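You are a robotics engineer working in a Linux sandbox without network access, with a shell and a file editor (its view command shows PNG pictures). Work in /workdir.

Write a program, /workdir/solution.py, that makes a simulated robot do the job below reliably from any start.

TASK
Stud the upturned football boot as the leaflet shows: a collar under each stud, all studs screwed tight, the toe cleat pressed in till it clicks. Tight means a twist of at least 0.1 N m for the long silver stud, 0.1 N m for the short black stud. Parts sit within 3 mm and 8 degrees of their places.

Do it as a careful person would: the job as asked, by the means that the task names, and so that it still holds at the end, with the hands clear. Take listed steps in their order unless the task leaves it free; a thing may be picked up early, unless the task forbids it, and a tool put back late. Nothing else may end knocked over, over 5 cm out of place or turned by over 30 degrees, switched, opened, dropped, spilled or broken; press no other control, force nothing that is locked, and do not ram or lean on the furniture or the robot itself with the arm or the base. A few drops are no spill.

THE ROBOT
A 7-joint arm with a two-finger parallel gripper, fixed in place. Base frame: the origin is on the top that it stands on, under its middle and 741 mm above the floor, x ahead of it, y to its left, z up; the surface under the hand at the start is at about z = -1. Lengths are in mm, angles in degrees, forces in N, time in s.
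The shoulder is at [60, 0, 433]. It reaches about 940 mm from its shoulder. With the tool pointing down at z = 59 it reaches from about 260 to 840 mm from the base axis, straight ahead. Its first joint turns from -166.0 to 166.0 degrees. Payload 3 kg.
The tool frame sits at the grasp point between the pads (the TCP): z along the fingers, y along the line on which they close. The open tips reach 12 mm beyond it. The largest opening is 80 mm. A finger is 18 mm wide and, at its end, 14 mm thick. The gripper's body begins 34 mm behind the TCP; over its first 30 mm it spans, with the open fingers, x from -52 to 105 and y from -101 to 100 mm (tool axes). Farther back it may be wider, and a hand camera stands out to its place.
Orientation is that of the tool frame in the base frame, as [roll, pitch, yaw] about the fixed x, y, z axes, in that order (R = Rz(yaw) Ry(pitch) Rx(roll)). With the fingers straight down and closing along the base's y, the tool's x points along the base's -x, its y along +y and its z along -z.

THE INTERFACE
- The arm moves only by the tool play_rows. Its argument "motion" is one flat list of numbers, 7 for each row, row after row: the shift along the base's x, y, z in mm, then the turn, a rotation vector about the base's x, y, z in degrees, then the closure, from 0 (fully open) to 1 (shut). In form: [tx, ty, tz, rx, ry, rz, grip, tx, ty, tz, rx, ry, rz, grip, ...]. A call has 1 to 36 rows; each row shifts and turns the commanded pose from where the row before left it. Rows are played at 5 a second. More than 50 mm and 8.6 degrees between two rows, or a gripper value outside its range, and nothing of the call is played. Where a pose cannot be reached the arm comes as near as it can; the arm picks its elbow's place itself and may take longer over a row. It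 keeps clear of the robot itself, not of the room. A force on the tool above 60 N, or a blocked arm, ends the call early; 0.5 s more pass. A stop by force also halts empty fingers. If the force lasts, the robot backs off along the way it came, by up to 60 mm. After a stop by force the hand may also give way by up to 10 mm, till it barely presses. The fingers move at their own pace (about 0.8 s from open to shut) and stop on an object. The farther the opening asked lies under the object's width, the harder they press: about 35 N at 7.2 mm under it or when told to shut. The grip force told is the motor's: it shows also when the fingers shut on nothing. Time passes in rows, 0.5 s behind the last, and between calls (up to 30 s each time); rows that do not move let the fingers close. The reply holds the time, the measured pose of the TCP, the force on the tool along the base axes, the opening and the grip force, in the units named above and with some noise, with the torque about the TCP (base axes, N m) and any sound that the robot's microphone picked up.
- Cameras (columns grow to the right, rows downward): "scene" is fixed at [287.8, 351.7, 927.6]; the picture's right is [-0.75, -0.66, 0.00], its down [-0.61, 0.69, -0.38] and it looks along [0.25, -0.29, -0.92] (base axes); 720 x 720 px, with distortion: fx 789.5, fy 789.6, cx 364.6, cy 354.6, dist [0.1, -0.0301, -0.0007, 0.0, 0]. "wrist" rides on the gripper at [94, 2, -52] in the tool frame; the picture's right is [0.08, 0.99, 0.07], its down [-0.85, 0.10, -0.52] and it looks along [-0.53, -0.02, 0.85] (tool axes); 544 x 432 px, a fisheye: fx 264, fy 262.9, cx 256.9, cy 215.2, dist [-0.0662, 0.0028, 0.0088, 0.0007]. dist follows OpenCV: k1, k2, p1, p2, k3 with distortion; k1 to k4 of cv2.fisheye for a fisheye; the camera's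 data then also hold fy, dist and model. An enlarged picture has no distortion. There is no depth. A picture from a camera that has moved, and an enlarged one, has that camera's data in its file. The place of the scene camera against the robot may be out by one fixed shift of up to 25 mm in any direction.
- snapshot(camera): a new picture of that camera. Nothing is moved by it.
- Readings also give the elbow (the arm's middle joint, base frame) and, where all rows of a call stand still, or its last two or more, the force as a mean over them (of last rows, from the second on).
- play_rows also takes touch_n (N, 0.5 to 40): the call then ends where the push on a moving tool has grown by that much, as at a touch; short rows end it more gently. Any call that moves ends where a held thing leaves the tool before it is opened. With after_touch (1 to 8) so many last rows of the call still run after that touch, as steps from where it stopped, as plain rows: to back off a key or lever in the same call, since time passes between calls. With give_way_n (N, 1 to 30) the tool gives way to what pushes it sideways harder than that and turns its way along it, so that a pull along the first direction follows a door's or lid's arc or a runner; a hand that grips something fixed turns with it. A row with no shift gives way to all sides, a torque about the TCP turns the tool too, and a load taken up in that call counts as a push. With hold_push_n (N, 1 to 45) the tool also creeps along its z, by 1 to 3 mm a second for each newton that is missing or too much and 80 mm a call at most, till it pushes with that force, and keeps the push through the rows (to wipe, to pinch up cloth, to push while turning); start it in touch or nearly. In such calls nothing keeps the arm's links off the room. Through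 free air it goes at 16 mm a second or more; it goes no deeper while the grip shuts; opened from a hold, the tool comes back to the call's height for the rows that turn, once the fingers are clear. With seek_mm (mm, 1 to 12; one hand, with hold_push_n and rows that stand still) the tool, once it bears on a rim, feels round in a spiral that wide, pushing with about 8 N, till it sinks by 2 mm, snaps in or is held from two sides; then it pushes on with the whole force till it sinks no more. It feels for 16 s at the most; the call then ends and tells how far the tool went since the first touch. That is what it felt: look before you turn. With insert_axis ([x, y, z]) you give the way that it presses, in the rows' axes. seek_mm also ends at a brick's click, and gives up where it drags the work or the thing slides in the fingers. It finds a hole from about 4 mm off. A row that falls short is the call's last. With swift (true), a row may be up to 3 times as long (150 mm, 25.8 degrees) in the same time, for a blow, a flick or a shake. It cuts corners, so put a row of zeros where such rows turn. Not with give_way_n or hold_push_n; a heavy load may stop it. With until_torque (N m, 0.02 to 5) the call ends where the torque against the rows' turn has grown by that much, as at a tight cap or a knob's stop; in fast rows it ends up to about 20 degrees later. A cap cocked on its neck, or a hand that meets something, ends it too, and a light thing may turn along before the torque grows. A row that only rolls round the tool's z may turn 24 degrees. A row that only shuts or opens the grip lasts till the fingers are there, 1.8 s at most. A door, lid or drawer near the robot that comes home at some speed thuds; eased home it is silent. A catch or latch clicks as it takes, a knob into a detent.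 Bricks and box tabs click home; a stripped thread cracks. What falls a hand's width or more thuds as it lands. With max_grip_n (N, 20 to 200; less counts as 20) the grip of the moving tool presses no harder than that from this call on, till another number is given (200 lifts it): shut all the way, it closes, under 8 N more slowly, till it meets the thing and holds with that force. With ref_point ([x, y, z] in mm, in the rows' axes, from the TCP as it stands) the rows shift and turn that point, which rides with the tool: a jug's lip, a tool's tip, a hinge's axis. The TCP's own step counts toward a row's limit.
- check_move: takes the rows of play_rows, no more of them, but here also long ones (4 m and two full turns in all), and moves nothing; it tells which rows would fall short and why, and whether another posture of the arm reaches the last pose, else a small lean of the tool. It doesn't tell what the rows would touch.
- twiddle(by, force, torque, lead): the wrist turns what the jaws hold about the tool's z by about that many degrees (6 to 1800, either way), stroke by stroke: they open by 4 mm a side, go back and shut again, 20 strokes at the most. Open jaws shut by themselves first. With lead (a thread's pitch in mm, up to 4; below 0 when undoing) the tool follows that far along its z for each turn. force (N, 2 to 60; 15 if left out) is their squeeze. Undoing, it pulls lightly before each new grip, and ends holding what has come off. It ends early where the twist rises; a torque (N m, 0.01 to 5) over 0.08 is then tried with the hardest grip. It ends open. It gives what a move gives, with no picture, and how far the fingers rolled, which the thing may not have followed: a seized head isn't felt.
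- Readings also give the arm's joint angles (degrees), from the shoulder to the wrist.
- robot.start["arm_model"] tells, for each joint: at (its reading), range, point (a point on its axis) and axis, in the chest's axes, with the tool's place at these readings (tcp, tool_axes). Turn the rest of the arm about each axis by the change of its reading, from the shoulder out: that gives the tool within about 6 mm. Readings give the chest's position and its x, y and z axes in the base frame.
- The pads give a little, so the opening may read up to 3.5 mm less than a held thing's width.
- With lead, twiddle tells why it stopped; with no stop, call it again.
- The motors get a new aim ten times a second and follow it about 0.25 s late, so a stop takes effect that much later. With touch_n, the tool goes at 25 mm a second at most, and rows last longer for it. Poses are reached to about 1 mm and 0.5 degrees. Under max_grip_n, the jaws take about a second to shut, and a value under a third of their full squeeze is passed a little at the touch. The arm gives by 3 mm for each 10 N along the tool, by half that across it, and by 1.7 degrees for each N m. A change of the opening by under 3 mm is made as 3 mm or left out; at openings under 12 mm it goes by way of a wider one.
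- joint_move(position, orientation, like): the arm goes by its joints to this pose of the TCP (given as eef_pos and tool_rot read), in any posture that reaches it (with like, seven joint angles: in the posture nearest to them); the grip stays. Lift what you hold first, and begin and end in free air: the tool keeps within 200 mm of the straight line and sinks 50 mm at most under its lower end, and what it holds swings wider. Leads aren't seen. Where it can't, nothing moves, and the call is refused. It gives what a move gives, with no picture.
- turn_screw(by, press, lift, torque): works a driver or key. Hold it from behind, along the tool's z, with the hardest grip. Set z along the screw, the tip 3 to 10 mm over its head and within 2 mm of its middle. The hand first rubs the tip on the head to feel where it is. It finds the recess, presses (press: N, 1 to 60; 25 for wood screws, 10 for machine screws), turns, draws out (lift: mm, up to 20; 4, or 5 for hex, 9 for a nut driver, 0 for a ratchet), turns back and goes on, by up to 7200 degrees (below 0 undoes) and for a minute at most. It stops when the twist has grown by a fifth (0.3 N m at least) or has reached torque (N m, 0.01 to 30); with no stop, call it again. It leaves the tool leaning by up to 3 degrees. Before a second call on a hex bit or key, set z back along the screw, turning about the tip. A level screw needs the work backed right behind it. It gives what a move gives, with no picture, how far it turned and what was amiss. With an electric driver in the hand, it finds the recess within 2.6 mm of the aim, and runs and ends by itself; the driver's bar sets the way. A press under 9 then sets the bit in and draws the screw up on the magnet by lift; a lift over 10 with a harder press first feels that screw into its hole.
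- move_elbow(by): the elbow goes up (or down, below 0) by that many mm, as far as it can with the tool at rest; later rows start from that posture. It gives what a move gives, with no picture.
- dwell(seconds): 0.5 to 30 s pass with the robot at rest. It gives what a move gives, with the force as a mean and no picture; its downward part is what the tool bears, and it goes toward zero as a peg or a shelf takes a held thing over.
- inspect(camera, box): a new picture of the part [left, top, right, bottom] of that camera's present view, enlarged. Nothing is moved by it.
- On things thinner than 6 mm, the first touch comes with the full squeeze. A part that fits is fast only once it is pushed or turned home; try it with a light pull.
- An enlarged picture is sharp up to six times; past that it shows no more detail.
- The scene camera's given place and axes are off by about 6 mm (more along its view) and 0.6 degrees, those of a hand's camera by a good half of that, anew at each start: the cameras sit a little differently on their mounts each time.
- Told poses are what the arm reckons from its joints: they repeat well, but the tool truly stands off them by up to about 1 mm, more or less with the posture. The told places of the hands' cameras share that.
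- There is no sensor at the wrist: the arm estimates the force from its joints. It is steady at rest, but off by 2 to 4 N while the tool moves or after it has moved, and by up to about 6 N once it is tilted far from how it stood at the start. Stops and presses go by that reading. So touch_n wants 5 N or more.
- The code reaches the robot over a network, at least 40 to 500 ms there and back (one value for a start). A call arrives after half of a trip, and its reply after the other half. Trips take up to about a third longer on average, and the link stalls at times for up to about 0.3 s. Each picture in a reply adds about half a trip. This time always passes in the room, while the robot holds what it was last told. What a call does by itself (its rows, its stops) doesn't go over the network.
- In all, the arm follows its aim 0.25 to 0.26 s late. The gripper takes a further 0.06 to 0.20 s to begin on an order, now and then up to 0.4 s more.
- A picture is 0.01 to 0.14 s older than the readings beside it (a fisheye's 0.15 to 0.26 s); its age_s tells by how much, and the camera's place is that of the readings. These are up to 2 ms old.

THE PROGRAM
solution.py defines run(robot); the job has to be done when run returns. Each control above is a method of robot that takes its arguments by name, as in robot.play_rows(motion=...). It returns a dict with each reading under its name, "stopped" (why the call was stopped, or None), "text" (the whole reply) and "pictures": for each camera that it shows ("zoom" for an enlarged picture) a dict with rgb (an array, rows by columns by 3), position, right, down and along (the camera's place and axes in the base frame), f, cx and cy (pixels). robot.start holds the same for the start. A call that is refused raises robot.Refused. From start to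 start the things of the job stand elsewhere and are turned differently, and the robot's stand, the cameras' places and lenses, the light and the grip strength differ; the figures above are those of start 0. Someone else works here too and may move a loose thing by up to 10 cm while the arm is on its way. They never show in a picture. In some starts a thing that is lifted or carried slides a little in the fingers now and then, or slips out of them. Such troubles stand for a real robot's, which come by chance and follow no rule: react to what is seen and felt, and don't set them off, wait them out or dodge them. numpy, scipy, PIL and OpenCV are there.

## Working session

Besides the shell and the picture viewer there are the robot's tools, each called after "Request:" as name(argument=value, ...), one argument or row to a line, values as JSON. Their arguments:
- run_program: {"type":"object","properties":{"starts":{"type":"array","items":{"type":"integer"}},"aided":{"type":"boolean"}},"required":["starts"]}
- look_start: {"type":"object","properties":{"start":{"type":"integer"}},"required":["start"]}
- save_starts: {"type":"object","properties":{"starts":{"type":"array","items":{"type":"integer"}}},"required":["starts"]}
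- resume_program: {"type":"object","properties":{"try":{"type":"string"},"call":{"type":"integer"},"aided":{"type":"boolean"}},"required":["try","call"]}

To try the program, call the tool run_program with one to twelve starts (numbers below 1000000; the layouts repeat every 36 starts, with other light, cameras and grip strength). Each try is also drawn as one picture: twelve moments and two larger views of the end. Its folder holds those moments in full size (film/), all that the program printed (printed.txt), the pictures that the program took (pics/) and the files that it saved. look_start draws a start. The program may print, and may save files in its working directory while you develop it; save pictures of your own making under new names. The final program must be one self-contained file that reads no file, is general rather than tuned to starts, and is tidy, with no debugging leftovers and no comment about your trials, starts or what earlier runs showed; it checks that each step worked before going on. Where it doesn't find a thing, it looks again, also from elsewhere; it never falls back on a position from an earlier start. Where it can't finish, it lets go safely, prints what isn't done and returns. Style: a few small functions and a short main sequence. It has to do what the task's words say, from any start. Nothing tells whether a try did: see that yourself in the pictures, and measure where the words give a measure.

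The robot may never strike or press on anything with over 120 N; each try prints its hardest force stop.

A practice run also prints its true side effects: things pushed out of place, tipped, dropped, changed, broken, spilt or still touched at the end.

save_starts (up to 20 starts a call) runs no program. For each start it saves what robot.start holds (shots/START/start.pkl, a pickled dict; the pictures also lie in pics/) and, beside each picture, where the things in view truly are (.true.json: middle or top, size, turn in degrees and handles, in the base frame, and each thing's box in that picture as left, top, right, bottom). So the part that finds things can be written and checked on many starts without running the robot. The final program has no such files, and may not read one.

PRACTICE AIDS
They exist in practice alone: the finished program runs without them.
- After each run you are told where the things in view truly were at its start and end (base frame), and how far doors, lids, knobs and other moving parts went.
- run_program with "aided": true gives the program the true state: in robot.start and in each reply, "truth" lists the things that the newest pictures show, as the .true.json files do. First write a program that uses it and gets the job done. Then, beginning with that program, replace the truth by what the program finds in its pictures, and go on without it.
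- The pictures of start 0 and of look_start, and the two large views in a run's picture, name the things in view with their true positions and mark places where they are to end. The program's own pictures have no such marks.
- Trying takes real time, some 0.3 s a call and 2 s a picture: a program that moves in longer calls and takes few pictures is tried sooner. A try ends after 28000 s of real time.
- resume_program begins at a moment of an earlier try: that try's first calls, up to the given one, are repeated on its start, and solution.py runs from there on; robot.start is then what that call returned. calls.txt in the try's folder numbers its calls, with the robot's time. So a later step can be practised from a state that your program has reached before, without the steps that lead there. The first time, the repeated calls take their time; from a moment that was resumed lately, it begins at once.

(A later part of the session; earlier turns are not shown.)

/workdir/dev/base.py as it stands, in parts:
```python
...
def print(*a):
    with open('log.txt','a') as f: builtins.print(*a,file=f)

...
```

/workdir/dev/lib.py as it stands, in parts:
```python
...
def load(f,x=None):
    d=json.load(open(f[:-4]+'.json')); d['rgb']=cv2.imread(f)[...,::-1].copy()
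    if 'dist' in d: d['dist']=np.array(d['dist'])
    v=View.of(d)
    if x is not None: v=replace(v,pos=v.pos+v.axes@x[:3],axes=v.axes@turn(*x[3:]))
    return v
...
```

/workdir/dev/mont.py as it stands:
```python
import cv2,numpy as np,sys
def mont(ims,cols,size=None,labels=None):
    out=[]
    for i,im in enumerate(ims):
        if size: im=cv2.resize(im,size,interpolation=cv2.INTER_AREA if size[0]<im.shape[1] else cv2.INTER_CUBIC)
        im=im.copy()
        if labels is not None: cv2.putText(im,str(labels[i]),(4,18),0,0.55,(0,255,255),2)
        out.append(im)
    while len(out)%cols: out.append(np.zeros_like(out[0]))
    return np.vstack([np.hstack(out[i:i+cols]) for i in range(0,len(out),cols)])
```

```bash
cd /workdir && cat src/30_find.py src/40_bench.py; cat dev/hook.py dev/x1.py
```

```text
# ---------------------------------------------------------------- finding the boot

def spot_boot(view):
    """Search a whole picture for the sole."""
    middle = np.array([400.0, 0, -TABLE])
    patch = view.patch(middle, 560, 3, from_above=True)
    field = patch.edge_field(1.2, 0.1)
    boot = best(slide(patch, field, Thing("boot", middle, turn(0, 0, yaw), scale))
                for yaw, scale in grid(range(0, 360, 4), (0.91, 0.96, 1.01, 1.06, 1.11)))
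    return best(refine(view, replace(boot, p=view.at_height(boot.p, -TABLE * scale), scale=scale),
                       freedom([5, 5, 0], [0, 0, 3]), 1.2) for scale in np.arange(0.88, 1.13, 0.015))


def find_boot(arm):
    for azimuth in (None, 10, 55, -35, 90, -80):
        if azimuth is not None:
            arm.follow(route(arm.aim, from_polar(azimuth, 470, 420, 0, 0, 45), 420), rest=2)
        boot = spot_boot(arm.look())
        if boot.score > 0.6:
            return boot
    raise Trouble("the boot is nowhere to be seen")


def track_boot(view, boot, reach, turns=(0,)):
    boot = match(view, [replace(boot, R=turn(0, 0, yaw) @ boot.R) for yaw in turns], reach, 2)[0]
    return refine(view, boot, freedom([3, 3, 0], [0, 0, 2]), 0.8)


def landmarks(boot):
    inserts = [replace(boot, kind="insert", p=boot.world(site)) for site in HEEL + FOREFOOT]
    return inserts + [replace(boot, kind="holes", p=boot.world(TOE), R=turn(0, 0, 90) @ boot.R)]


def adjust(boot, sightings):
    """Solve for the camera's mount and the boot's pose and scale from sightings of the landmarks."""
    def changed(x):
        return replace(boot, p=boot.p + x[6:9], R=turn(0, 0, x[9]) @ boot.R, scale=boot.scale + x[10] / 100)

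    def misses(x):
        marks = landmarks(changed(x))
        miss = np.ravel([(remount(view, x[:6]).project(marks[i].p) - uv) / view.focal
                         * np.linalg.norm(marks[i].p - view.pos) / 0.2 for view, i, uv in sightings])
        return np.r_[miss / (1 + miss ** 2) ** 0.25, x / [4, 4, 5, 0.5, 0.5, 0.5, 30, 30, 10, 10, 3]]

    x = least_squares(misses, np.zeros(11)).x
    return x[:6], changed(x)


def calibrate(arm, guess):
    """View the sole from many sides to learn how the camera sits and just where the boot stands."""
    boot, sightings = guess, []
    arm.follow(route(arm.aim, from_polar(*to_polar(raised(boot, 220))[:3], 0, 0, 45), 340))
    for x, height, *angles in [(0, 190, 0, 0, 45), (0, 130, 0, 0, 135), (-70, 50, 0, 0, 135), (60, 50, 0, 0, 135),
                               (60, 50, 0, 0, 45), (0, 90, 0, 25, 45), (0, 100, 0, -15, 45), (-70, 50, 0, 0, -45),
                               (60, 50, 0, 0, -45), (60, 50, 0, 0, -135)]:
        hand = from_polar(*to_polar(replace(boot, p=boot.world([x, -10, height])))[:3], *angles)
        arm.follow(route(arm.aim, hand, 0), rest=3)
        view = arm.look(boot.world([x, 0, 0]), 75 if x else 160)
        seen = track_boot(view, boot, 30) if len(sightings) < 10 else boot
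        for i, mark in enumerate(landmarks(seen)):
            mark = refine(view, match(view, [mark], 4, 0.35)[0], freedom([1, 1, 0], [0, 0, 0]), 0.2)
            if mark.score > 0.45 and np.abs(view.project(mark.p) / len(view.rgb) - 0.5).max() < 0.45:
                sightings.append((remount(view, -arm.mount), i, view.project(mark.p)))
        arm.mount, boot = adjust(guess, sightings)
        note('calib', len(sightings), arm.mount, boot)
    if len(sightings) < 20:
        raise Trouble("the inserts cannot be made out")
    return boot


# ---------------------------------------------------------------- the bench and its loose parts

ROBOT_FOOT = [grid((-170, 152), (-120, 220), (0, 100)), lathe((95, 100), (85, 520), sides=12, x=SHOULDER[0])]
LEAFLET = np.array([(x, y, z) for x in (-210, 210) for y, z in ((0, 0), (0, 3), (151, 265), (193, 0))])
TINTS = {"blue collar": (-0.2, 0.5, -0.4), "orange collar": (0.72, -0.6, -0.5), "black stud": (0.1, -0.05, -0.9),
         "silver stud": (0.12, -0.05, -0.2), "cleat": (0, 0, 0.1)}


@dataclass
class Bench:
    """What is known of the things on the table."""
    boot: Thing
    board: Thing
    leaflet: Thing
    white: np.ndarray
    loose: tuple = ()
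    fitted: tuple = ()

    def with_boot(self, boot):
        return replace(self, boot=boot, fitted=tuple(self.boot.carry(part, boot) for part in self.fitted))

    def floors(self):
        """Solids that a part may lie on, from the table up, each with the height of its top."""
        solids = [self.board.world(grid((-2000, 2000), (-2000, 2000), (2 * TABLE, TABLE))),
                  *map(self.board.world, TRAYS), self.boot.world(grid((-136, 136), (-65, 65), (BOARD, PLATE))),
                  self.boot.world(np.r_[SOLE, SOLE + PLATE * UP])]
        return [(planes_of(solid), solid[:, 2].max()) for solid in solids]

    def furniture(self):
        return [planes for planes, _ in self.floors()] + [*map(planes_of, ROBOT_FOOT + [self.leaflet.world(LEAFLET)])]

    def obstacles(self, apart_from):
        parts = [part for part in (*self.loose, *self.fitted, *landmarks(self.boot)[:6])
                 if np.hypot(*(part.middle - apart_from)[:2]) > 11]
        return self.furniture() + [np.c_[FACETS, -(part.world(SHAPES[part.kind].corners) @ FACETS.T).max(0)]
                                   for part in parts]


FACETS = np.r_[ring(1, 0, 12), [UP]]


def ground(floors, points):
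    """The height of the highest floor under each point."""
    return np.max([np.where(outside(planes, points * [1, 1, 0] + (top - 1) * UP) < 0, top, -np.inf)
                   for planes, top in floors], axis=0)


def stances(kind, at_slot):
    """The ways in which a part may lie or lean; only a slot holds a stud or the cleat upright."""
    if "collar" in kind:
        ways = [(0, 0), (180, 0), *grid((25, 52, 128), range(0, 360, 30))]
    else:
        ways = [*grid((55, 90), range(0, 360, 15)), *grid([0] * at_slot, range(0, 60 if "stud" in kind else 180, 15))]
    return [turn(0, 0, yaw) @ turn(tilt, 0, 0) for tilt, yaw in ways]


def rest_on(view, part, level):
    """Move a part along the line of sight until its body rests on a level."""
    body = SHAPES[part.kind].corners
    drop = part.world(body[body[:, 2] >= 0])[:, 2].min() - level
    return replace(part, p=part.p + view.at_height(part.middle, part.middle[2] - drop) - part.middle)


def below(level):
    return [np.array([[0, 0, 1, -level]])]


def examine(view, bench, kind, spot, reach):
    """The best fit of a part of this kind that rests near a spot."""
    floors, scale = bench.floors(), bench.boot.scale
    mm = np.linalg.norm(spot - view.pos) / 1000
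    at_slot = int(np.linalg.norm(bench.board.local(spot) - SLOTS, axis=1).min() < 12)
    fits = []
    for level in set(ground(floors, spot + ring(12, 0, 8))):
        guesses = [rest_on(view, Thing(kind, spot - 4 * R[:, 2], R, scale), level) for R in stances(kind, at_slot)]
        for part in match(view, guesses, reach, 0.25 + mm, below(level))[:6]:
            lean = 0 if part.tilt % 180 < 1 else 6
            part = rest_on(view, refine(view, part, freedom([2, 2, 0], [lean, lean, 8]), mm, below(level)), level)
            afloat = abs(ground(floors, part.middle + ring(4, 0, 8)) - level).min() > 1
            fits.append(replace(part, score=part.score - 0.005 * lean - 0.3 * afloat))
    return best(fits)


def tint(rgb, white):
    """Redness, blueness and lightness against a reference colour."""
    return np.log((rgb + 10.0) / (white + 10.0)) @ np.array([[1, 0, 0], [-1, -1, 0.4], [0, 1, 0]])


def blobs(view, middle):
    """Spots of about a part's size that stand out in hue or lightness, each with its colour."""
    rgb = view.patch(middle, 200, 1, from_above=True).rgb
    difference = np.nan_to_num(tint(rgb, cv2.medianBlur(np.nan_to_num(rgb).astype(np.uint8), 45)))
    contrast = np.linalg.norm(difference, axis=2)
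    strength = ndimage.gaussian_filter(contrast, 5) - ndimage.gaussian_filter(contrast, 12)
    peaks = (strength == ndimage.maximum_filter(strength, 11)) & (strength > 0.018)
    for v, u in np.argwhere(peaks & ndimage.minimum_filter(rgb[..., 0] >= 0, 21, mode="constant")):
        near = np.s_[v - 8:v + 9, u - 8:u + 9]
        yield middle + [u - 200, 200 - v, 0], np.median(rgb[near][contrast[near] >= np.median(contrast[near])], axis=0)


def parts_in(view, bench, middle):
    """The loose parts that a picture shows round a point."""
    floors, furniture = bench.floors(), bench.furniture()
    for point, rgb in blobs(view, middle):
        spots = np.array([view.at_height(point, top + 5) for _, top in floors])
        spot = spots[ground(floors, spots) > spots[:, 2] - 6][-1]
        if (any(hidden_by(planes, spot[None] + 8 * UP, view.pos)[0] for planes in furniture)
                or any(np.linalg.norm(spot - part.p) < 16 for part in (*bench.fitted, *landmarks(bench.boot)))):
            continue
        kinds = [kind for kind in TINTS if np.linalg.norm(tint(rgb, bench.white) - TINTS[kind]) < 0.42]
        if kinds:
            part = best(examine(view, bench, kind, spot, 8) for kind in kinds)
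            part.tint = tint(rgb, bench.white)
            yield part


def find_bench(view, boot):
    """Find the board and the leaflet in a wide picture from above."""
    board = match(view, [replace(boot, kind="board", R=turn(0, 0, yaw) @ boot.R) for yaw in range(-6, 7, 2)], 60, 2.5)[0]
    board = refine(view, board, freedom([3, 3, 0], [0, 0, 1]), 1.2)
    guesses = [Thing("leaflet", board.world([0, 0, TABLE]) + board.R @ [x, y, 0], turn(0, 0, yaw) @ board.R, 1.0)
               for x, y, yaw in grid(range(-120, 121, 6), range(135, 220, 5), range(-8, 9, 2))]
    patch = view.patch(board.world([0, 200, TABLE]), 420, 3)
    field = patch.edge_field(1.2, 0.1)
    leaflet = max(guesses, key=lambda guess: agreement(field, *guess.edges(patch)[1:]))
    leaflet = refine(view, leaflet, freedom([3, 3, 0], [0, 0, 1]), 1.0)
    white = np.median(sample(view.rgb, view.project(boot.world(SOLE * 0.5))[None])[0], axis=0)
    return Bench(boot, board, leaflet, white)


# ---- development hooks
import pickle, time, traceback
np.set_printoptions(precision=2, suppress=True, linewidth=200)
def _fmt(a):
    if isinstance(a, Thing): return f"<{a.kind} {np.round(a.p,2)} yaw {bearing(a.R[:,0]):.1f} tilt {a.tilt:.1f} s {a.scale:.4f} sc {a.score:.2f}>"
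    if isinstance(a, float): return f"{a:.2f}"
    if isinstance(a, (list,tuple)): return '['+', '.join(_fmt(b) for b in a)+']'
    return str(a)
def note(*a):
    with open('log.txt','a') as f: print(*map(_fmt,a),file=f)
def keep(name,obj):
    def plain(o):
        if isinstance(o,(Thing,View)): return dict(o.__dict__)
        if isinstance(o,(list,tuple)): return [plain(x) for x in o]
        if isinstance(o,dict): return {k:plain(x) for k,x in o.items()}
        return o
    pickle.dump(plain(obj),open(name+'.pkl','wb'))
class Spy:
    def __init__(s,r): s.r=r; s.start=r.start; s.Refused=r.Refused; s.n=0; s.truth=None
    def __getattr__(s,name):
        def call(**k):
            s.n+=1; L=getattr(s.r,name)(**k)
            if L.get('truth'): s.truth=L['truth']
            extra=[l.split('; the commanded')[0] for l in L['text'].split('\n') if not l.startswith(('joints allow','time','eef','tool_rot','wrist_','opening','finger_f','joint an','elbow','chest'))]
            o={a:b for a,b in k.items() if a!='motion'}
            if 'eef_pos' in L: note(f"  #{s.n} {name[:4]}{len(k.get('motion',[]))//7}",o or '','t',L['time'],*[str(L[q]).replace(' ','') for q in('eef_pos','tool_rot')],'F',str(L['wrist_force']).replace(' ',''),'Tz',L['wrist_torque'][2],'o',L['opening'],'q',str([round(q) for q in L['joint angles']]).replace(' ',''),*extra)
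            else: note(f"  #{s.n}",name,*(extra if name=='check_move' else []))
            return L
        return call
_run=run
def run(robot):
    t0=time.time()
    try: _run(Spy(robot))
    except Exception: note(traceback.format_exc()); raise
    finally: note('real',time.time()-t0,'cpu',time.process_time())


def run(robot):
    arm = Arm(robot)
    boot = calibrate(arm, find_boot(arm))
    views=[]
    for x,y in [(210,0),(30,130),(-210,130),(-260,-30)]:
        spot=boot.world([x,y,BOARD]); az,r=to_polar(replace(boot,p=spot))[:2]
        arm.follow(route(arm.aim, from_polar(az,np.clip(r,400,780),320,0,0,45),320),rest=3)
        views.append((arm.look(spot,170),robot.truth))
        if x==30: wide=arm.look()
    keep('survey',dict(boot=boot,mount=arm.mount,views=views,wide=wide))
```

```bash
cd /workdir && cat dev/lib.py dev/truth.py dev/t_surv.py dev/mz.py
```

```text
import sys,glob,json,pickle,os
sys.path.insert(0,'/workdir/dev')
from mont import mont
import types
M=types.ModuleType('sol'); sys.modules['sol']=M
exec(compile(''.join(open(f).read() for f in sorted(glob.glob('/workdir/src/*.py'))),'sol','exec'),M.__dict__)
globals().update({k:v for k,v in M.__dict__.items() if not k.startswith('__')})
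np.set_printoptions(precision=2,suppress=True,linewidth=170)
def load(f,x=None):
    d=json.load(open(f[:-4]+'.json')); d['rgb']=cv2.imread(f)[...,::-1].copy()
    if 'dist' in d: d['dist']=np.array(d['dist'])
    v=View.of(d)
    if x is not None: v=replace(v,pos=v.pos+v.axes@x[:3],axes=v.axes@turn(*x[3:]))
    return v
def draw(view,things,half=20,px=400,screens=(),gain=1.0,mid=None,above=False):
    p=view.patch(things[0].p if mid is None else mid,half,2*half/px,above); im=(255*(np.nan_to_num(p.rgb)/255)**(1/gain)).astype('u1')[:px,:px,::-1].copy()
    for t in things:
        for u in t.edges(p,screens)[1]: cv2.circle(im,tuple((u*4).round().astype(int)),3,(0,255,0),-1,cv2.LINE_AA,2)
    return cv2.resize(im,(px,px))
def things(T,key):
    if isinstance(T,dict): T=T['things']
    return [t for t in T if key in t['name']]
def unplain(o):
    if isinstance(o,dict) and 'focal' in o: return View(**o)
    if isinstance(o,dict) and 'kind' in o and 'R' in o: return Thing(**o)
    if isinstance(o,list): return [unplain(x) for x in o]
    if isinstance(o,dict): return {k:unplain(x) for k,x in o.items()}
    return o
def kept(f): return unplain(pickle.load(open(f,'rb')))
h=open('/workdir/dev/hook.py').read(); exec(h[h.index('def _fmt'):h.index('def note')])
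def note(*a): print(*map(_fmt,a))
M.note=note
def plane(v,T,xs,ys,k,g=10):
    X,Y=np.meshgrid(np.arange(*xs,1/k),np.arange(ys[1],ys[0],-1/k))
    im=sample(v.rgb,v.project(T.world(np.stack([X,Y,0*X],-1))))[...,::-1].copy()
    for a in range(*xs,g): im[::3,int((a-xs[0])*k)]=(0,200,0) if a%50 else (0,0,255)
    for a in range(ys[0]+g,ys[1],g): im[int((ys[1]-a)*k),::3]=(0,200,0) if a%50 else (0,0,255)
    return im
from lib import *
def truth(st):
    T={}
    for c in('scene','wrist'):
        for t in json.load(open(f'/workdir/shots/{st}/pics/000_{c}.true.json'))['things']: T[(t['name'],tuple(t['centre']))]=t
    return list(T.values())
def frame(T):
    c=things(T,'cleat')[0]; b=things(T,'boot'); cp=np.array(c['centre'])
    st=[t for t in T if t['name'].endswith(' stud')]
    if len(st)==6 and not any(t['tilt'] for t in st):
        d=np.mean([t['centre'] for t in st],0)-cp; m=np.array([417.5,85,0])
    elif b: d=np.array(b[0]['centre'])-cp; m=np.array([210,85.,0])
    else:
        m=np.array([210,85.,0]); d=min([turn(0,0,c['yaw']+k)@m*c['size'][1]/25.6 for k in(90,-90)],key=lambda d:np.linalg.norm(cp+d))
    s=np.hypot(*d[:2])/np.hypot(*m[:2]); R=turn(0,0,bearing(d)-bearing(m)); p=cp+R@[210*s,85*s,0]
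    p[2]=c['foot_top_z'][1]+(112-25)*s
    return Thing('boot',p,R,s)
ALL=list(range(36))+[36,39,43,53,58,69]
if __name__=='__main__':
  for st in ALL[:36]:
    T=truth(st); B=frame(T); yaw=bearing(B.R[:,0]); L=lambda t:((np.array(t['centre'])-B.p)@B.R)[:2].round().astype(int).tolist()
    o=[st,round(B.scale,2),'sh',L(dict(centre=[60,0,0]))]
    o+=[round(t['foot_top_z'][0]+112*B.scale-B.p[2],1) for t in things(T,'boot')]
    for k in('boot','board','leaflet'):
        for t in things(T,k): o+=[k[0],L(t),round(wrap(t['yaw']-yaw,90))]+([[int(x) for x in t['size']]] if k=='leaflet' else [])
    for t in T:
        if not any(k in t['name'] for k in('stud','cleat','boot')) and np.abs(L(t)).max()<620: o+=[t['name'][:8],L(t),[int(x) for x in t['size']]]
    r=[np.hypot(t['centre'][0]-60,t['centre'][1]) for t in T if t['name'].endswith(('stud','collar','cleat'))]
    print(*o,'r',int(min(r)),int(max(r)))
  S=pickle.load(open('/workdir/shots/0/start.pkl','rb')); print(S['arm_model']); print(S.keys())
from truth import *
import time; CE="centre"
cv2.setNumThreads(1)
def one(d):
    st=int(d.split('start')[1]); D=kept(d+'/survey.pkl'); T=truth(st); out=[]; t0=time.time()
    for _,t in D['views']: T+=things(t,'leaflet')+things(t,'board')
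    bench=find_bench(D['wide'],D['boot']); l=things(T,'leaflet'); b=things(T,'board')[0]
    out.append(f"== {st} board {bench.board.score:.2f} {(bench.board.p-b['centre'])[:2]} leaflet {bench.leaflet.score:.2f} {bench.leaflet.local(np.array(l[0]['centre'])) if l else ''} white {bench.white} {time.time()-t0:.1f}")
    P=[t for t in T if t['name'].endswith(('stud','collar','cleat'))]; hits={i:[] for i in range(len(P))}; false=[]; ims=[]
    for (v,_),(x,y) in zip(D['views'],[(210,0),(30,130),(-210,130),(-260,-30)]):
        for p in parts_in(v,bench,bench.board.world([x,y,BOARD])):
            dd=[np.linalg.norm(p.middle-t['centre']) for t in P]; i=int(np.argmin(dd))
            if p.score>.35 and (p.tilt>1 or dd[i]>8) or dd[i]<10 and P[i]['tilt']: ims.append(cv2.putText(draw(v,[p],22,200,gain=1.7),f'{p.kind[:3]} {p.score:.2f} t{p.tilt:.0f}',(2,14),0,.5,(0,0,255),1))
            if dd[i]<10: hits[i].append(f"{'' if p.kind.split()[0] in P[i]['name'] else p.kind.upper()} {p.score:.2f} {(p.middle-P[i][CE])[:2].round().astype(int)} t{p.tilt:.0f} ") if p.score>.35 else 0
            elif p.score>.35: false.append(f"{p.kind[:3]} {p.score:.2f} {bench.board.local(p.p).round()}")
    for i,t in enumerate(P): out.append(f"{t['name'][:7]} {t['tilt']:.0f}:"+'|'.join(hits[i]))
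    out.append('false '+'; '.join(false)+f' {time.time()-t0:.1f}')
    return '  '.join(out),ims
from multiprocessing import Pool
R=Pool(2).map(one,sys.argv[1:]); print('\n'.join(r[0] for r in R)); cv2.imwrite('../view/a.png',mont(sum((r[1] for r in R),[]),10))
import sys,glob,os
sys.path.insert(0,'/workdir/dev')
from mont import *
# usage: mz.py out cols size files...
out,cols,size=sys.argv[1],int(sys.argv[2]),int(sys.argv[3])
fs=sys.argv[4:]
ims=[]
for f in fs:
    im=cv2.imread(f); k=size/max(im.shape[:2]); im=cv2.resize(im,None,fx=k,fy=k,interpolation=cv2.INTER_AREA if k<1 else cv2.INTER_CUBIC)
    c=np.zeros((size,size,3),np.uint8); c[:im.shape[0],:im.shape[1]]=im[:size,:size]; ims.append(c)
cv2.imwrite('/workdir/view/'+out+'.png',mont(ims,cols,None,[os.path.basename(f)[:-4] for f in fs]))
```

View /workdir/start0/pics/000_scene.png

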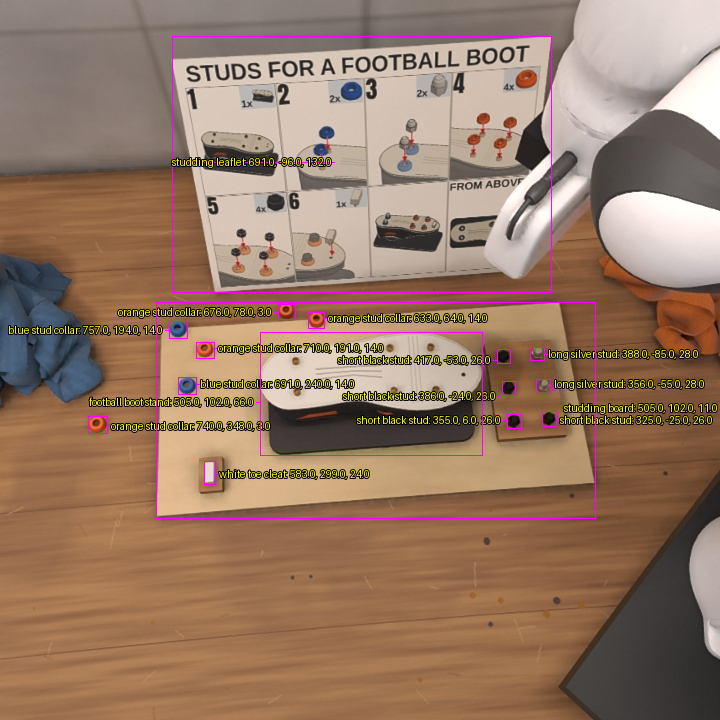

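View /workdir/start0/pics/000_wrist.png

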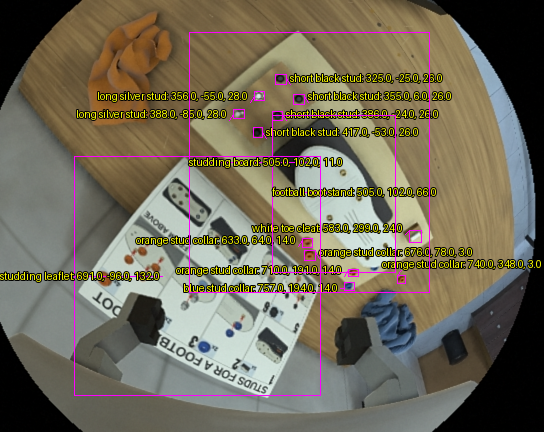

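```bash
cd /workdir && cat dev/base.py | head -80; cat dev/e4.py; ls runs/006_start0/pics runs/007_start0/pics runs/006_start6/pics | grep png | tr '\n' ' '; python3 -c "
import json
T=json.load(open('shots/0/pics/000_scene.true.json'))
print(T.keys())
for t in T['things'][:20]: print(t)
" | cut -c1-330
```

```text
import numpy as np, cv2, pickle, time
from scipy.spatial.transform import Rotation as Rot

import builtins
def print(*a):
    with open('log.txt','a') as f: builtins.print(*a,file=f)

def down(yaw):
    """tool down; tool x points along heading yaw (camera side)"""
    c,s=np.cos(np.radians(yaw)),np.sin(np.radians(yaw))
    return np.array([[c,s,0],[s,-c,0],[0,0,-1.]])

class Arm:
    def __init__(s,robot):
        s.r=robot; s.last=robot.start; s.sync(); s.g=float(np.clip(1-s.last['opening']/80,0,1)); s.n=0
        if s.last['finger_force']>5: s.g=1.0
    def sync(s):
        s.p=np.array(s.last['eef_pos'],float); s.R=Rot.from_euler('xyz',s.last['tool_rot'],degrees=True).as_matrix()
    def show(s,tag=''):
        L=s.last
        extra=[l.split('; the commanded')[0] for l in L['text'].split('\n') if not l.startswith(('joints allow','time','eef','tool_rot','wrist_','opening','finger_f','joint an','elbow','chest'))]
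        print(tag,'t',L['time'],L['eef_pos'],L['tool_rot'],'F',L['wrist_force'],'T',L['wrist_torque'],'o',L['opening'],L['finger_force'],'q7',L['joint angles'][6],'|',bool(L['stopped']),extra)
    def call(s,name,tag='',**k):
        s.last=getattr(s.r,name)(**k); s.show(tag or name); return s.last
    def go(s,p=None,R=None,op=None,step=40,tag='go',**k):
        p=s.p if p is None else np.array(p,float); R=s.R if R is None else R
        if op is not None: s.g=1-op/80
        rv=Rot.from_matrix(R@s.R.T).as_rotvec(degrees=True); d=p-s.p
        n=int(max(1,np.ceil(np.linalg.norm(d)/step),np.ceil(np.linalg.norm(rv)/8)))
        row=[*(d/n),*(rv/n),s.g]
        while n>0:
            m=min(n,36); n-=m
            s.call('play_rows',tag,motion=[float(x) for x in row*m],**k)
            if s.last['stopped']: s.sync(); return s.last
        s.p,s.R=p,R
        return s.last
    def still(s,n=2,op=None,tag='still',**k):
        if op is not None: s.g=1-op/80
        return s.call('play_rows',tag,motion=[0,0,0,0,0,0,float(s.g)]*n,**k)
    def snap(s,cam='wrist'):
        L=s.r.snapshot(camera=cam); s.truth=L.get('truth'); return L['pictures'][cam]
    def zoom(s,cam,pic,P,half):
        u=proj(pic,P); H,W=pic['rgb'].shape[:2]
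        h=half*pic['f']/np.linalg.norm(np.array(P)-pic['position'])
        b=[max(0,int(u[0]-h)),max(0,int(u[1]-h)),min(W,int(u[0]+h)),min(H,int(u[1]+h))]
        L=s.r.inspect(camera=cam,box=b); z=L['pictures']['zoom']
        print('zoom',b,{k:(v.shape if k=='rgb' else v) for k,v in z.items() if k in('rgb','f','cx','cy')})
        return z

def proj(c,P):
    d=np.array(P,float)-c['position']; x,y,z=d@c['right'],d@c['down'],d@c['along']
    m=c.get('model')
    if m=='fisheye':
        r=np.hypot(x,y); t=np.arctan2(r,z); k=c['dist']; td=t*(1+k[0]*t**2+k[1]*t**4+k[2]*t**6+k[3]*t**8)
        a,b=x*td/r,y*td/r
    else:
        a,b=x/z,y/z
        if m=='radial':
            k=c['dist']; r2=a*a+b*b; g=1+k[0]*r2+k[1]*r2*r2+k[4]*r2**3
            a,b=a*g+2*k[2]*a*b+k[3]*(r2+2*a*a),b*g+k[2]*(r2+2*b*b)+2*k[3]*a*b
    return np.stack([c['cx']+c['f']*a,c['cy']+c.get('fy',c['f'])*b],-1)
def things(T,key):
    if isinstance(T,dict): T=T['things']
    return [t for t in T if key in t['name']]

def fine(A,p,n=2):
    p=np.array(p,float); A.go(p)
    for i in range(n):
        e=p-A.last['eef_pos']
        if np.abs(e).max()<0.15: break
        A.go(A.p+e,tag='fine')
def hand(A,half=22,dz=8):
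    st=A.r.start; w=st['pictures'].get('wrist') if st.get('pictures') else None
    w=A.snap(); R=Rot.from_euler('xyz',A.last['tool_rot'],degrees=True).as_matrix()
    z=A.zoom('wrist',w,np.array(A.last['eef_pos'])+R[:,2]*dz,half)
    if A.truth: print([(t['name'],t['centre'],t['yaw'],t.get('tilt'),t.get('foot_top_z')) for t in things(A.truth,'') if np.linalg.norm(np.array(t['centre'])-A.last['eef_pos'])<45 and 'boot' not in t['name']])
def run(robot):
    A=Arm(robot)
    L=A.call('twiddle',by=720,lead=0.8,torque=0.13); print({k:v for k,v in L.items() if k not in('text','pictures','truth')}); hand(A)
    L=A.call('twiddle',by=120,lead=0.8,torque=0.13); hand(A)
    L=A.call('twiddle',by=120,lead=0.8,torque=0.2); hand(A)
    A.sync(); A.g=1-22/80
    A.go(A.p+[0,0,40])
    L=A.call('joint_move',position=[583,299,180],orientation=[180,0,-133.5],like=[25,20,0,110,0,50,-20]); A.sync()
    R=down(-133.5-90)
    A.go([583.5,299,180],R,op=36); A.go([583.5,299,60]); A.go([583.5,299,37],step=5); hand(A)
    A.still(1,op=0,max_grip_n=40); A.go([583.5,299,180]); hand(A)
    H=np.array([505,102,0])+Rot.from_euler('z',-134.6,degrees=True).apply(np.array([111.5,-3.5,0])*.937)+[-.8,.6,0]
    A.go([*H[:2],180]); A.go([*H[:2],142]); hand(A); 
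    A.go([*H[:2],128],step=2,touch_n=6); hand(A)
    A.still(4,hold_push_n=20,seek_mm=3); hand(A)
    A.still(10,hold_push_n=45); hand(A)
    A.sync(); A.still(1,op=36); A.go(A.p+[0,0,15]); hand(A,30,20)
000_scene.png 000_wrist.png 003_wrist.png 004_zoom.png 008_wrist.png 009_zoom.png 013_wrist.png 014_zoom.png 017_wrist.png 018_zoom.png 022_wrist.png 023_zoom.png 027_wrist.png 028_zoom.png 031_wrist.png 032_zoom.png 036_wrist.png 037_zoom.png 041_wrist.png 042_zoom.png 043_wrist.png 000_scene.png 000_wrist.png 003_wrist.png 004_zoom.png 008_wrist.png 009_zoom.png 013_wrist.png 014_zoom.png 017_wrist.png 018_zoom.png 022_wrist.png 023_zoom.png 027_wrist.png 028_zoom.png 031_wrist.png 032_zoom.png 036_wrist.png 037_zoom.png 041_wrist.png 042_zoom.png 043_wrist.png 000_scene.png 000_wrist.png 007_wrist.png 008_zoom.png 013_wrist.png 014_zoom.png 020_wrist.png 021_zoom.png 025_wrist.png 026_zoom.png 029_wrist.png 031_zoom.png 039_wrist.png 040_zoom.png 045_wrist.png 046_zoom.png 052_wrist.png 053_zoom.png 057_wrist.png 058_zoom.png 061_wrist.png 062_zoom.png 065_wrist.png 066_zoom.png 068_wrist.png 069_zoom.png dict_keys(['time_s', 'things'])
{'name': 'blue stud collar', 'centre': [757.0, 194.0, 14.0], 'size': [21.0, 21.0, 7.0], 'yaw': 177.0, 'tilt': 0, 'foot_top_z': [10.0, 18.0], 'box': [169, 321, 187, 338]}
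{'name': 'blue stud collar', 'centre': [691.0, 240.0, 14.0], 'size': [21.0, 21.0, 7.0], 'yaw': 78.0, 'tilt': 0, 'foot_top_z': [10.0, 18.0], 'box': [178, 377, 196, 394]}
{'name': 'orange stud collar', 'centre': [676.0, 78.0, 3.0], 'size': [21.0, 21.0, 7.0], 'yaw': 18.0, 'tilt': 0, 'foot_top_z': [-1.0, 7.0], 'box': [278, 304, 295, 319]}
{'name': 'orange stud collar', 'centre': [710.0, 191.0, 14.0], 'size': [21.0, 21.0, 7.0], 'yaw': -79.0, 'tilt': 0, 'foot_top_z': [10.0, 18.0], 'box': [196, 342, 214, 358]}
{'name': 'orange stud collar', 'centre': [740.0, 348.0, 3.0], 'size': [21.0, 21.0, 7.0], 'yaw': -144.0, 'tilt': 0, 'foot_top_z': [-1.0, 7.0], 'box': [88, 416, 107, 433]}
{'name': 'orange stud collar', 'centre': [633.0, 64.0, 14.0], 'size': [21.0, 21.0, 7.0], 'yaw': -32.0, 'tilt': 0, 'foot_top_z': [10.0, 18.0], 'box': [308, 312, 324, 328]}
{'name': 'long silver stud', 'centre': [356.0, -55.0, 28.0], 'size': [16.0, 14.0, 22.0], 'yaw': -57.0, 'tilt': 0, 'foot_top_z': [17.0, 38.0], 'box': [536, 379, 550, 393]}
{'name': 'long silver stud', 'centre': [388.0, -85.0, 28.0], 'size': [16.0, 14.0, 22.0], 'yaw': -166.0, 'tilt': 0, 'foot_top_z': [17.0, 38.0], 'box': [530, 347, 544, 360]}
{'name': 'short black stud', 'centre': [386.0, -24.0, 26.0], 'size': [16.0, 14.0, 18.0], 'yaw': -116.0, 'tilt': 0, 'foot_top_z': [17.0, 35.0], 'box': [502, 381, 515, 395]}
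{'name': 'short black stud', 'centre': [417.0, -53.0, 26.0], 'size': [16.0, 14.0, 18.0], 'yaw': -133.0, 'tilt': 0, 'foot_top_z': [17.0, 35.0], 'box': [497, 349, 510, 363]}
{'name': 'short black stud', 'centre': [325.0, -25.0, 26.0], 'size': [16.0, 14.0, 18.0], 'yaw': 106.0, 'tilt': 0, 'foot_top_z': [17.0, 35.0], 'box': [542, 411, 556, 426]}
{'name': 'short black stud', 'centre': [355.0, 6.0, 26.0], 'size': [16.0, 14.0, 18.0], 'yaw': 47.0, 'tilt': 0, 'foot_top_z': [17.0, 35.0], 'box': [507, 414, 521, 428]}
{'name': 'white toe cleat', 'centre': [583.0, 299.0, 24.0], 'size': [11.0, 24.0, 19.0], 'yaw': 47.0, 'tilt': 0, 'foot_top_z': [15.0, 34.0], 'box': [204, 461, 215, 484]}
{'name': 'football boot stand', 'centre': [505.0, 102.0, 66.0], 'size': [253.0, 122.0, 111.0], 'yaw': -133.0, 'tilt': 0, 'foot_top_z': [10.0, 121.0], 'box': [260, 332, 482, 455]}
{'name': 'studding board', 'centre': [505.0, 102.0, 11.0], 'size': [525.0, 244.0, 24.0], 'yaw': -133.0, 'tilt': 0, 'foot_top_z': [-1.0, 23.0], 'box': [156, 302, 595, 518]}
{'name': 'studding leaflet', 'centre': [691.0, -96.0, 132.0], 'size': [420.0, 193.0, 265.0], 'yaw': -133.0, 'tilt': 0, 'foot_top_z': [-1.0, 264.0], 'box': [172, 36, 551, 292]}
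```

```bash
cd /workdir && python3 dev/mz.py a 6 280 runs/006_start0/pics/0{09,14,18,23,28,32}_zoom.png runs/007_start0/pics/0{08,14,21,26,31,40}_zoom.png $(ls runs/008_start0/pics/*zoom.png | tail -7 | head -6)
```

```text
(no output)
```

View /workdir/view/a.png

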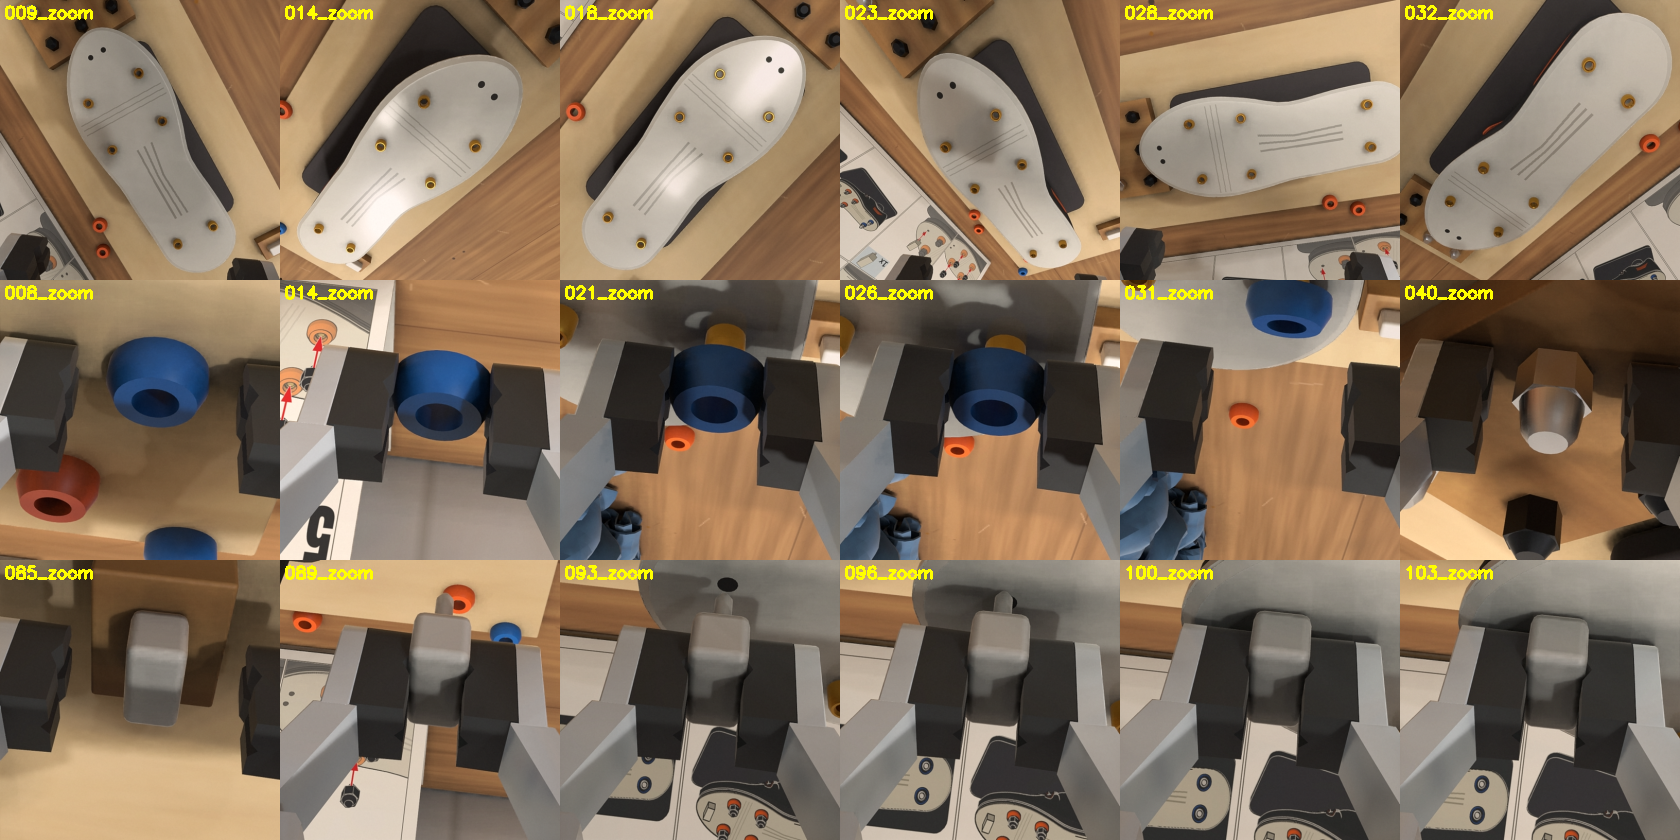

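```bash
cd /workdir && for s in 17 0; do grep play runs/013_start$s/log.txt | awk '{print $1,$2,$5,$6,$14}'; done; grep -h -i "twiddle" runs/008_start0/log.txt | cut -c1-700 | head -3
```

```text
#2 play18 [416.3,-205.1,343.7] [179.9,-0.1,150.3] [-13,-17,-17,150,-7,46,5]
#3 play6 [416.3,-194.7,313.6] [179.9,-0.1,151.3] [-12,-14,-17,153,-6,41,4]
#5 play19 [415.0,-201.5,255.1] [-180.0,0.0,60.4] [-24,-4,-6,155,-1,30,91]
#7 play10 [490.8,-208.8,169.5] [180.0,0.3,64.2] [-22,18,-4,141,2,21,88]
#9 play10 [356.5,-205.8,168.7] [-179.9,0.1,55.5] [-25,7,-8,162,5,11,87]
#11 play18 [357.0,-205.5,170.0] [-180.0,0.0,145.3] [-39,6,3,162,-2,11,2]
#13 play12 [418.3,-206.6,210.9] [-179.9,-25.0,149.9] [-39,13,9,136,-2,56,2]
#15 play14 [417.9,-206.2,221.9] [-179.9,15.0,149.9] [-39,2,8,163,-5,1,4]
#17 play20 [489.6,-208.4,169.6] [180.0,0.0,-115.9] [-43,19,15,141,-13,21,-80]
#19 play10 [356.5,-205.5,169.5] [-179.8,0.0,-124.7] [-50,7,14,162,-8,11,-84]
#21 play18 [356.7,-205.2,169.7] [-179.9,-0.2,-34.8] [-70,8,30,162,-20,12,-166]
#23 play36 [283.8,-332.6,319.7] [180.0,0.1,123.7] [-119,-33,65,151,39,51,-29]
#25 play9 [384.0,-350.2,319.2] [179.9,0.1,132.5] [-132,-24,84,138,33,49,-24]
#28 play13 [629.7,-354.9,319.3] [179.8,-0.1,147.9] [-162,-49,115,94,47,69,-26]
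#30 play10 [685.3,-192.4,319.6] [180.0,-0.1,162.5] [-146,-45,116,99,44,66,-25]
#2 play10 [502.4,101.5,334.4] [-180.0,0.1,-167.2] [11,-8,2,144,0,44,0]
#3 play7 [495.1,108.1,290.4] [-180.0,0.1,-166.3] [11,-4,3,146,0,37,0]
#5 play19 [491.3,107.0,240.2] [179.9,0.0,103.9] [7,3,7,148,-1,29,91]
#7 play10 [543.7,154.2,163.3] [-180.0,0.1,107.8] [11,23,6,135,-6,23,94]
#9 play9 [459.6,68.4,162.4] [179.8,0.2,99.6] [6,12,3,154,-4,13,93]
#11 play18 [459.6,68.6,163.7] [180.0,0.1,-170.4] [-12,13,18,154,-17,14,12]
#13 play12 [498.6,108.9,203.0] [-179.6,-24.8,-166.5] [-13,21,26,128,-11,59,8]
#15 play14 [498.8,108.6,210.5] [-179.9,14.9,-166.4] [-7,9,16,154,-27,2,21]
#17 play20 [543.9,155.8,163.2] [-179.9,-0.1,-72.2] [-23,29,37,133,-38,28,-63]
#19 play10 [460.2,67.9,163.5] [180.0,-0.1,-80.4] [-34,17,37,152,-35,17,-64]
#21 play18 [459.8,67.9,163.1] [179.9,0.1,9.3] [-52,23,51,150,-51,23,-143]
#23 play36 [456.6,-50.9,319.7] [180.0,-0.1,172.4] [-139,23,130,153,-25,45,19]
#25 play10 [573.7,-1.5,319.7] [-179.8,0.0,179.7] [-124,-5,124,133,6,44,-4]
#28 play12 [729.5,160.3,319.6] [180.0,0.2,-166.9] [-133,-38,137,91,29,62,-16]
#30 play10 [654.6,297.2,320.0] [-179.9,0.1,-153.9] [-119,-33,140,98,24,58,-14]
twiddle t 182.3 [551.3, 175.6, 135.7] [-179.9, -0.3, 130.4] F [-0.4, -0.7, 0.9] T [0.27, -0.19, -0.11] o 21.9 0.0 q7 60.4 | True ['mean force: [-0.44, -0.65, 0.87]', 'fingers rolled: 313.0', 'strokes: 4', 'stopped: the twist at the wrist rose to the torque asked for']
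twiddle t 194.7 [551.2, 175.7, 135.5] [180.0, -0.4, 126.0] F [-0.3, -1.5, 1.0] T [0.18, -0.12, -0.03] o 21.9 0.1 q7 63.9 | True ['mean force: [-0.25, -1.64, 1.01]', 'fingers rolled: 2.0', 'strokes: 2', 'stopped: the twist at the wrist rose to the torque asked for']
twiddle t 207.4 [551.8, 175.4, 135.7] [180.0, -0.4, 120.8] F [-0.3, -1.8, 0.5] T [0.24, -0.14, 0.11] o 21.9 0.0 q7 68.1 | True ['mean force: [-0.37, -1.7, 0.52]', 'fingers rolled: 2.0', 'strokes: 2', 'stopped: the twist at the wrist rose to the torque asked for']
```

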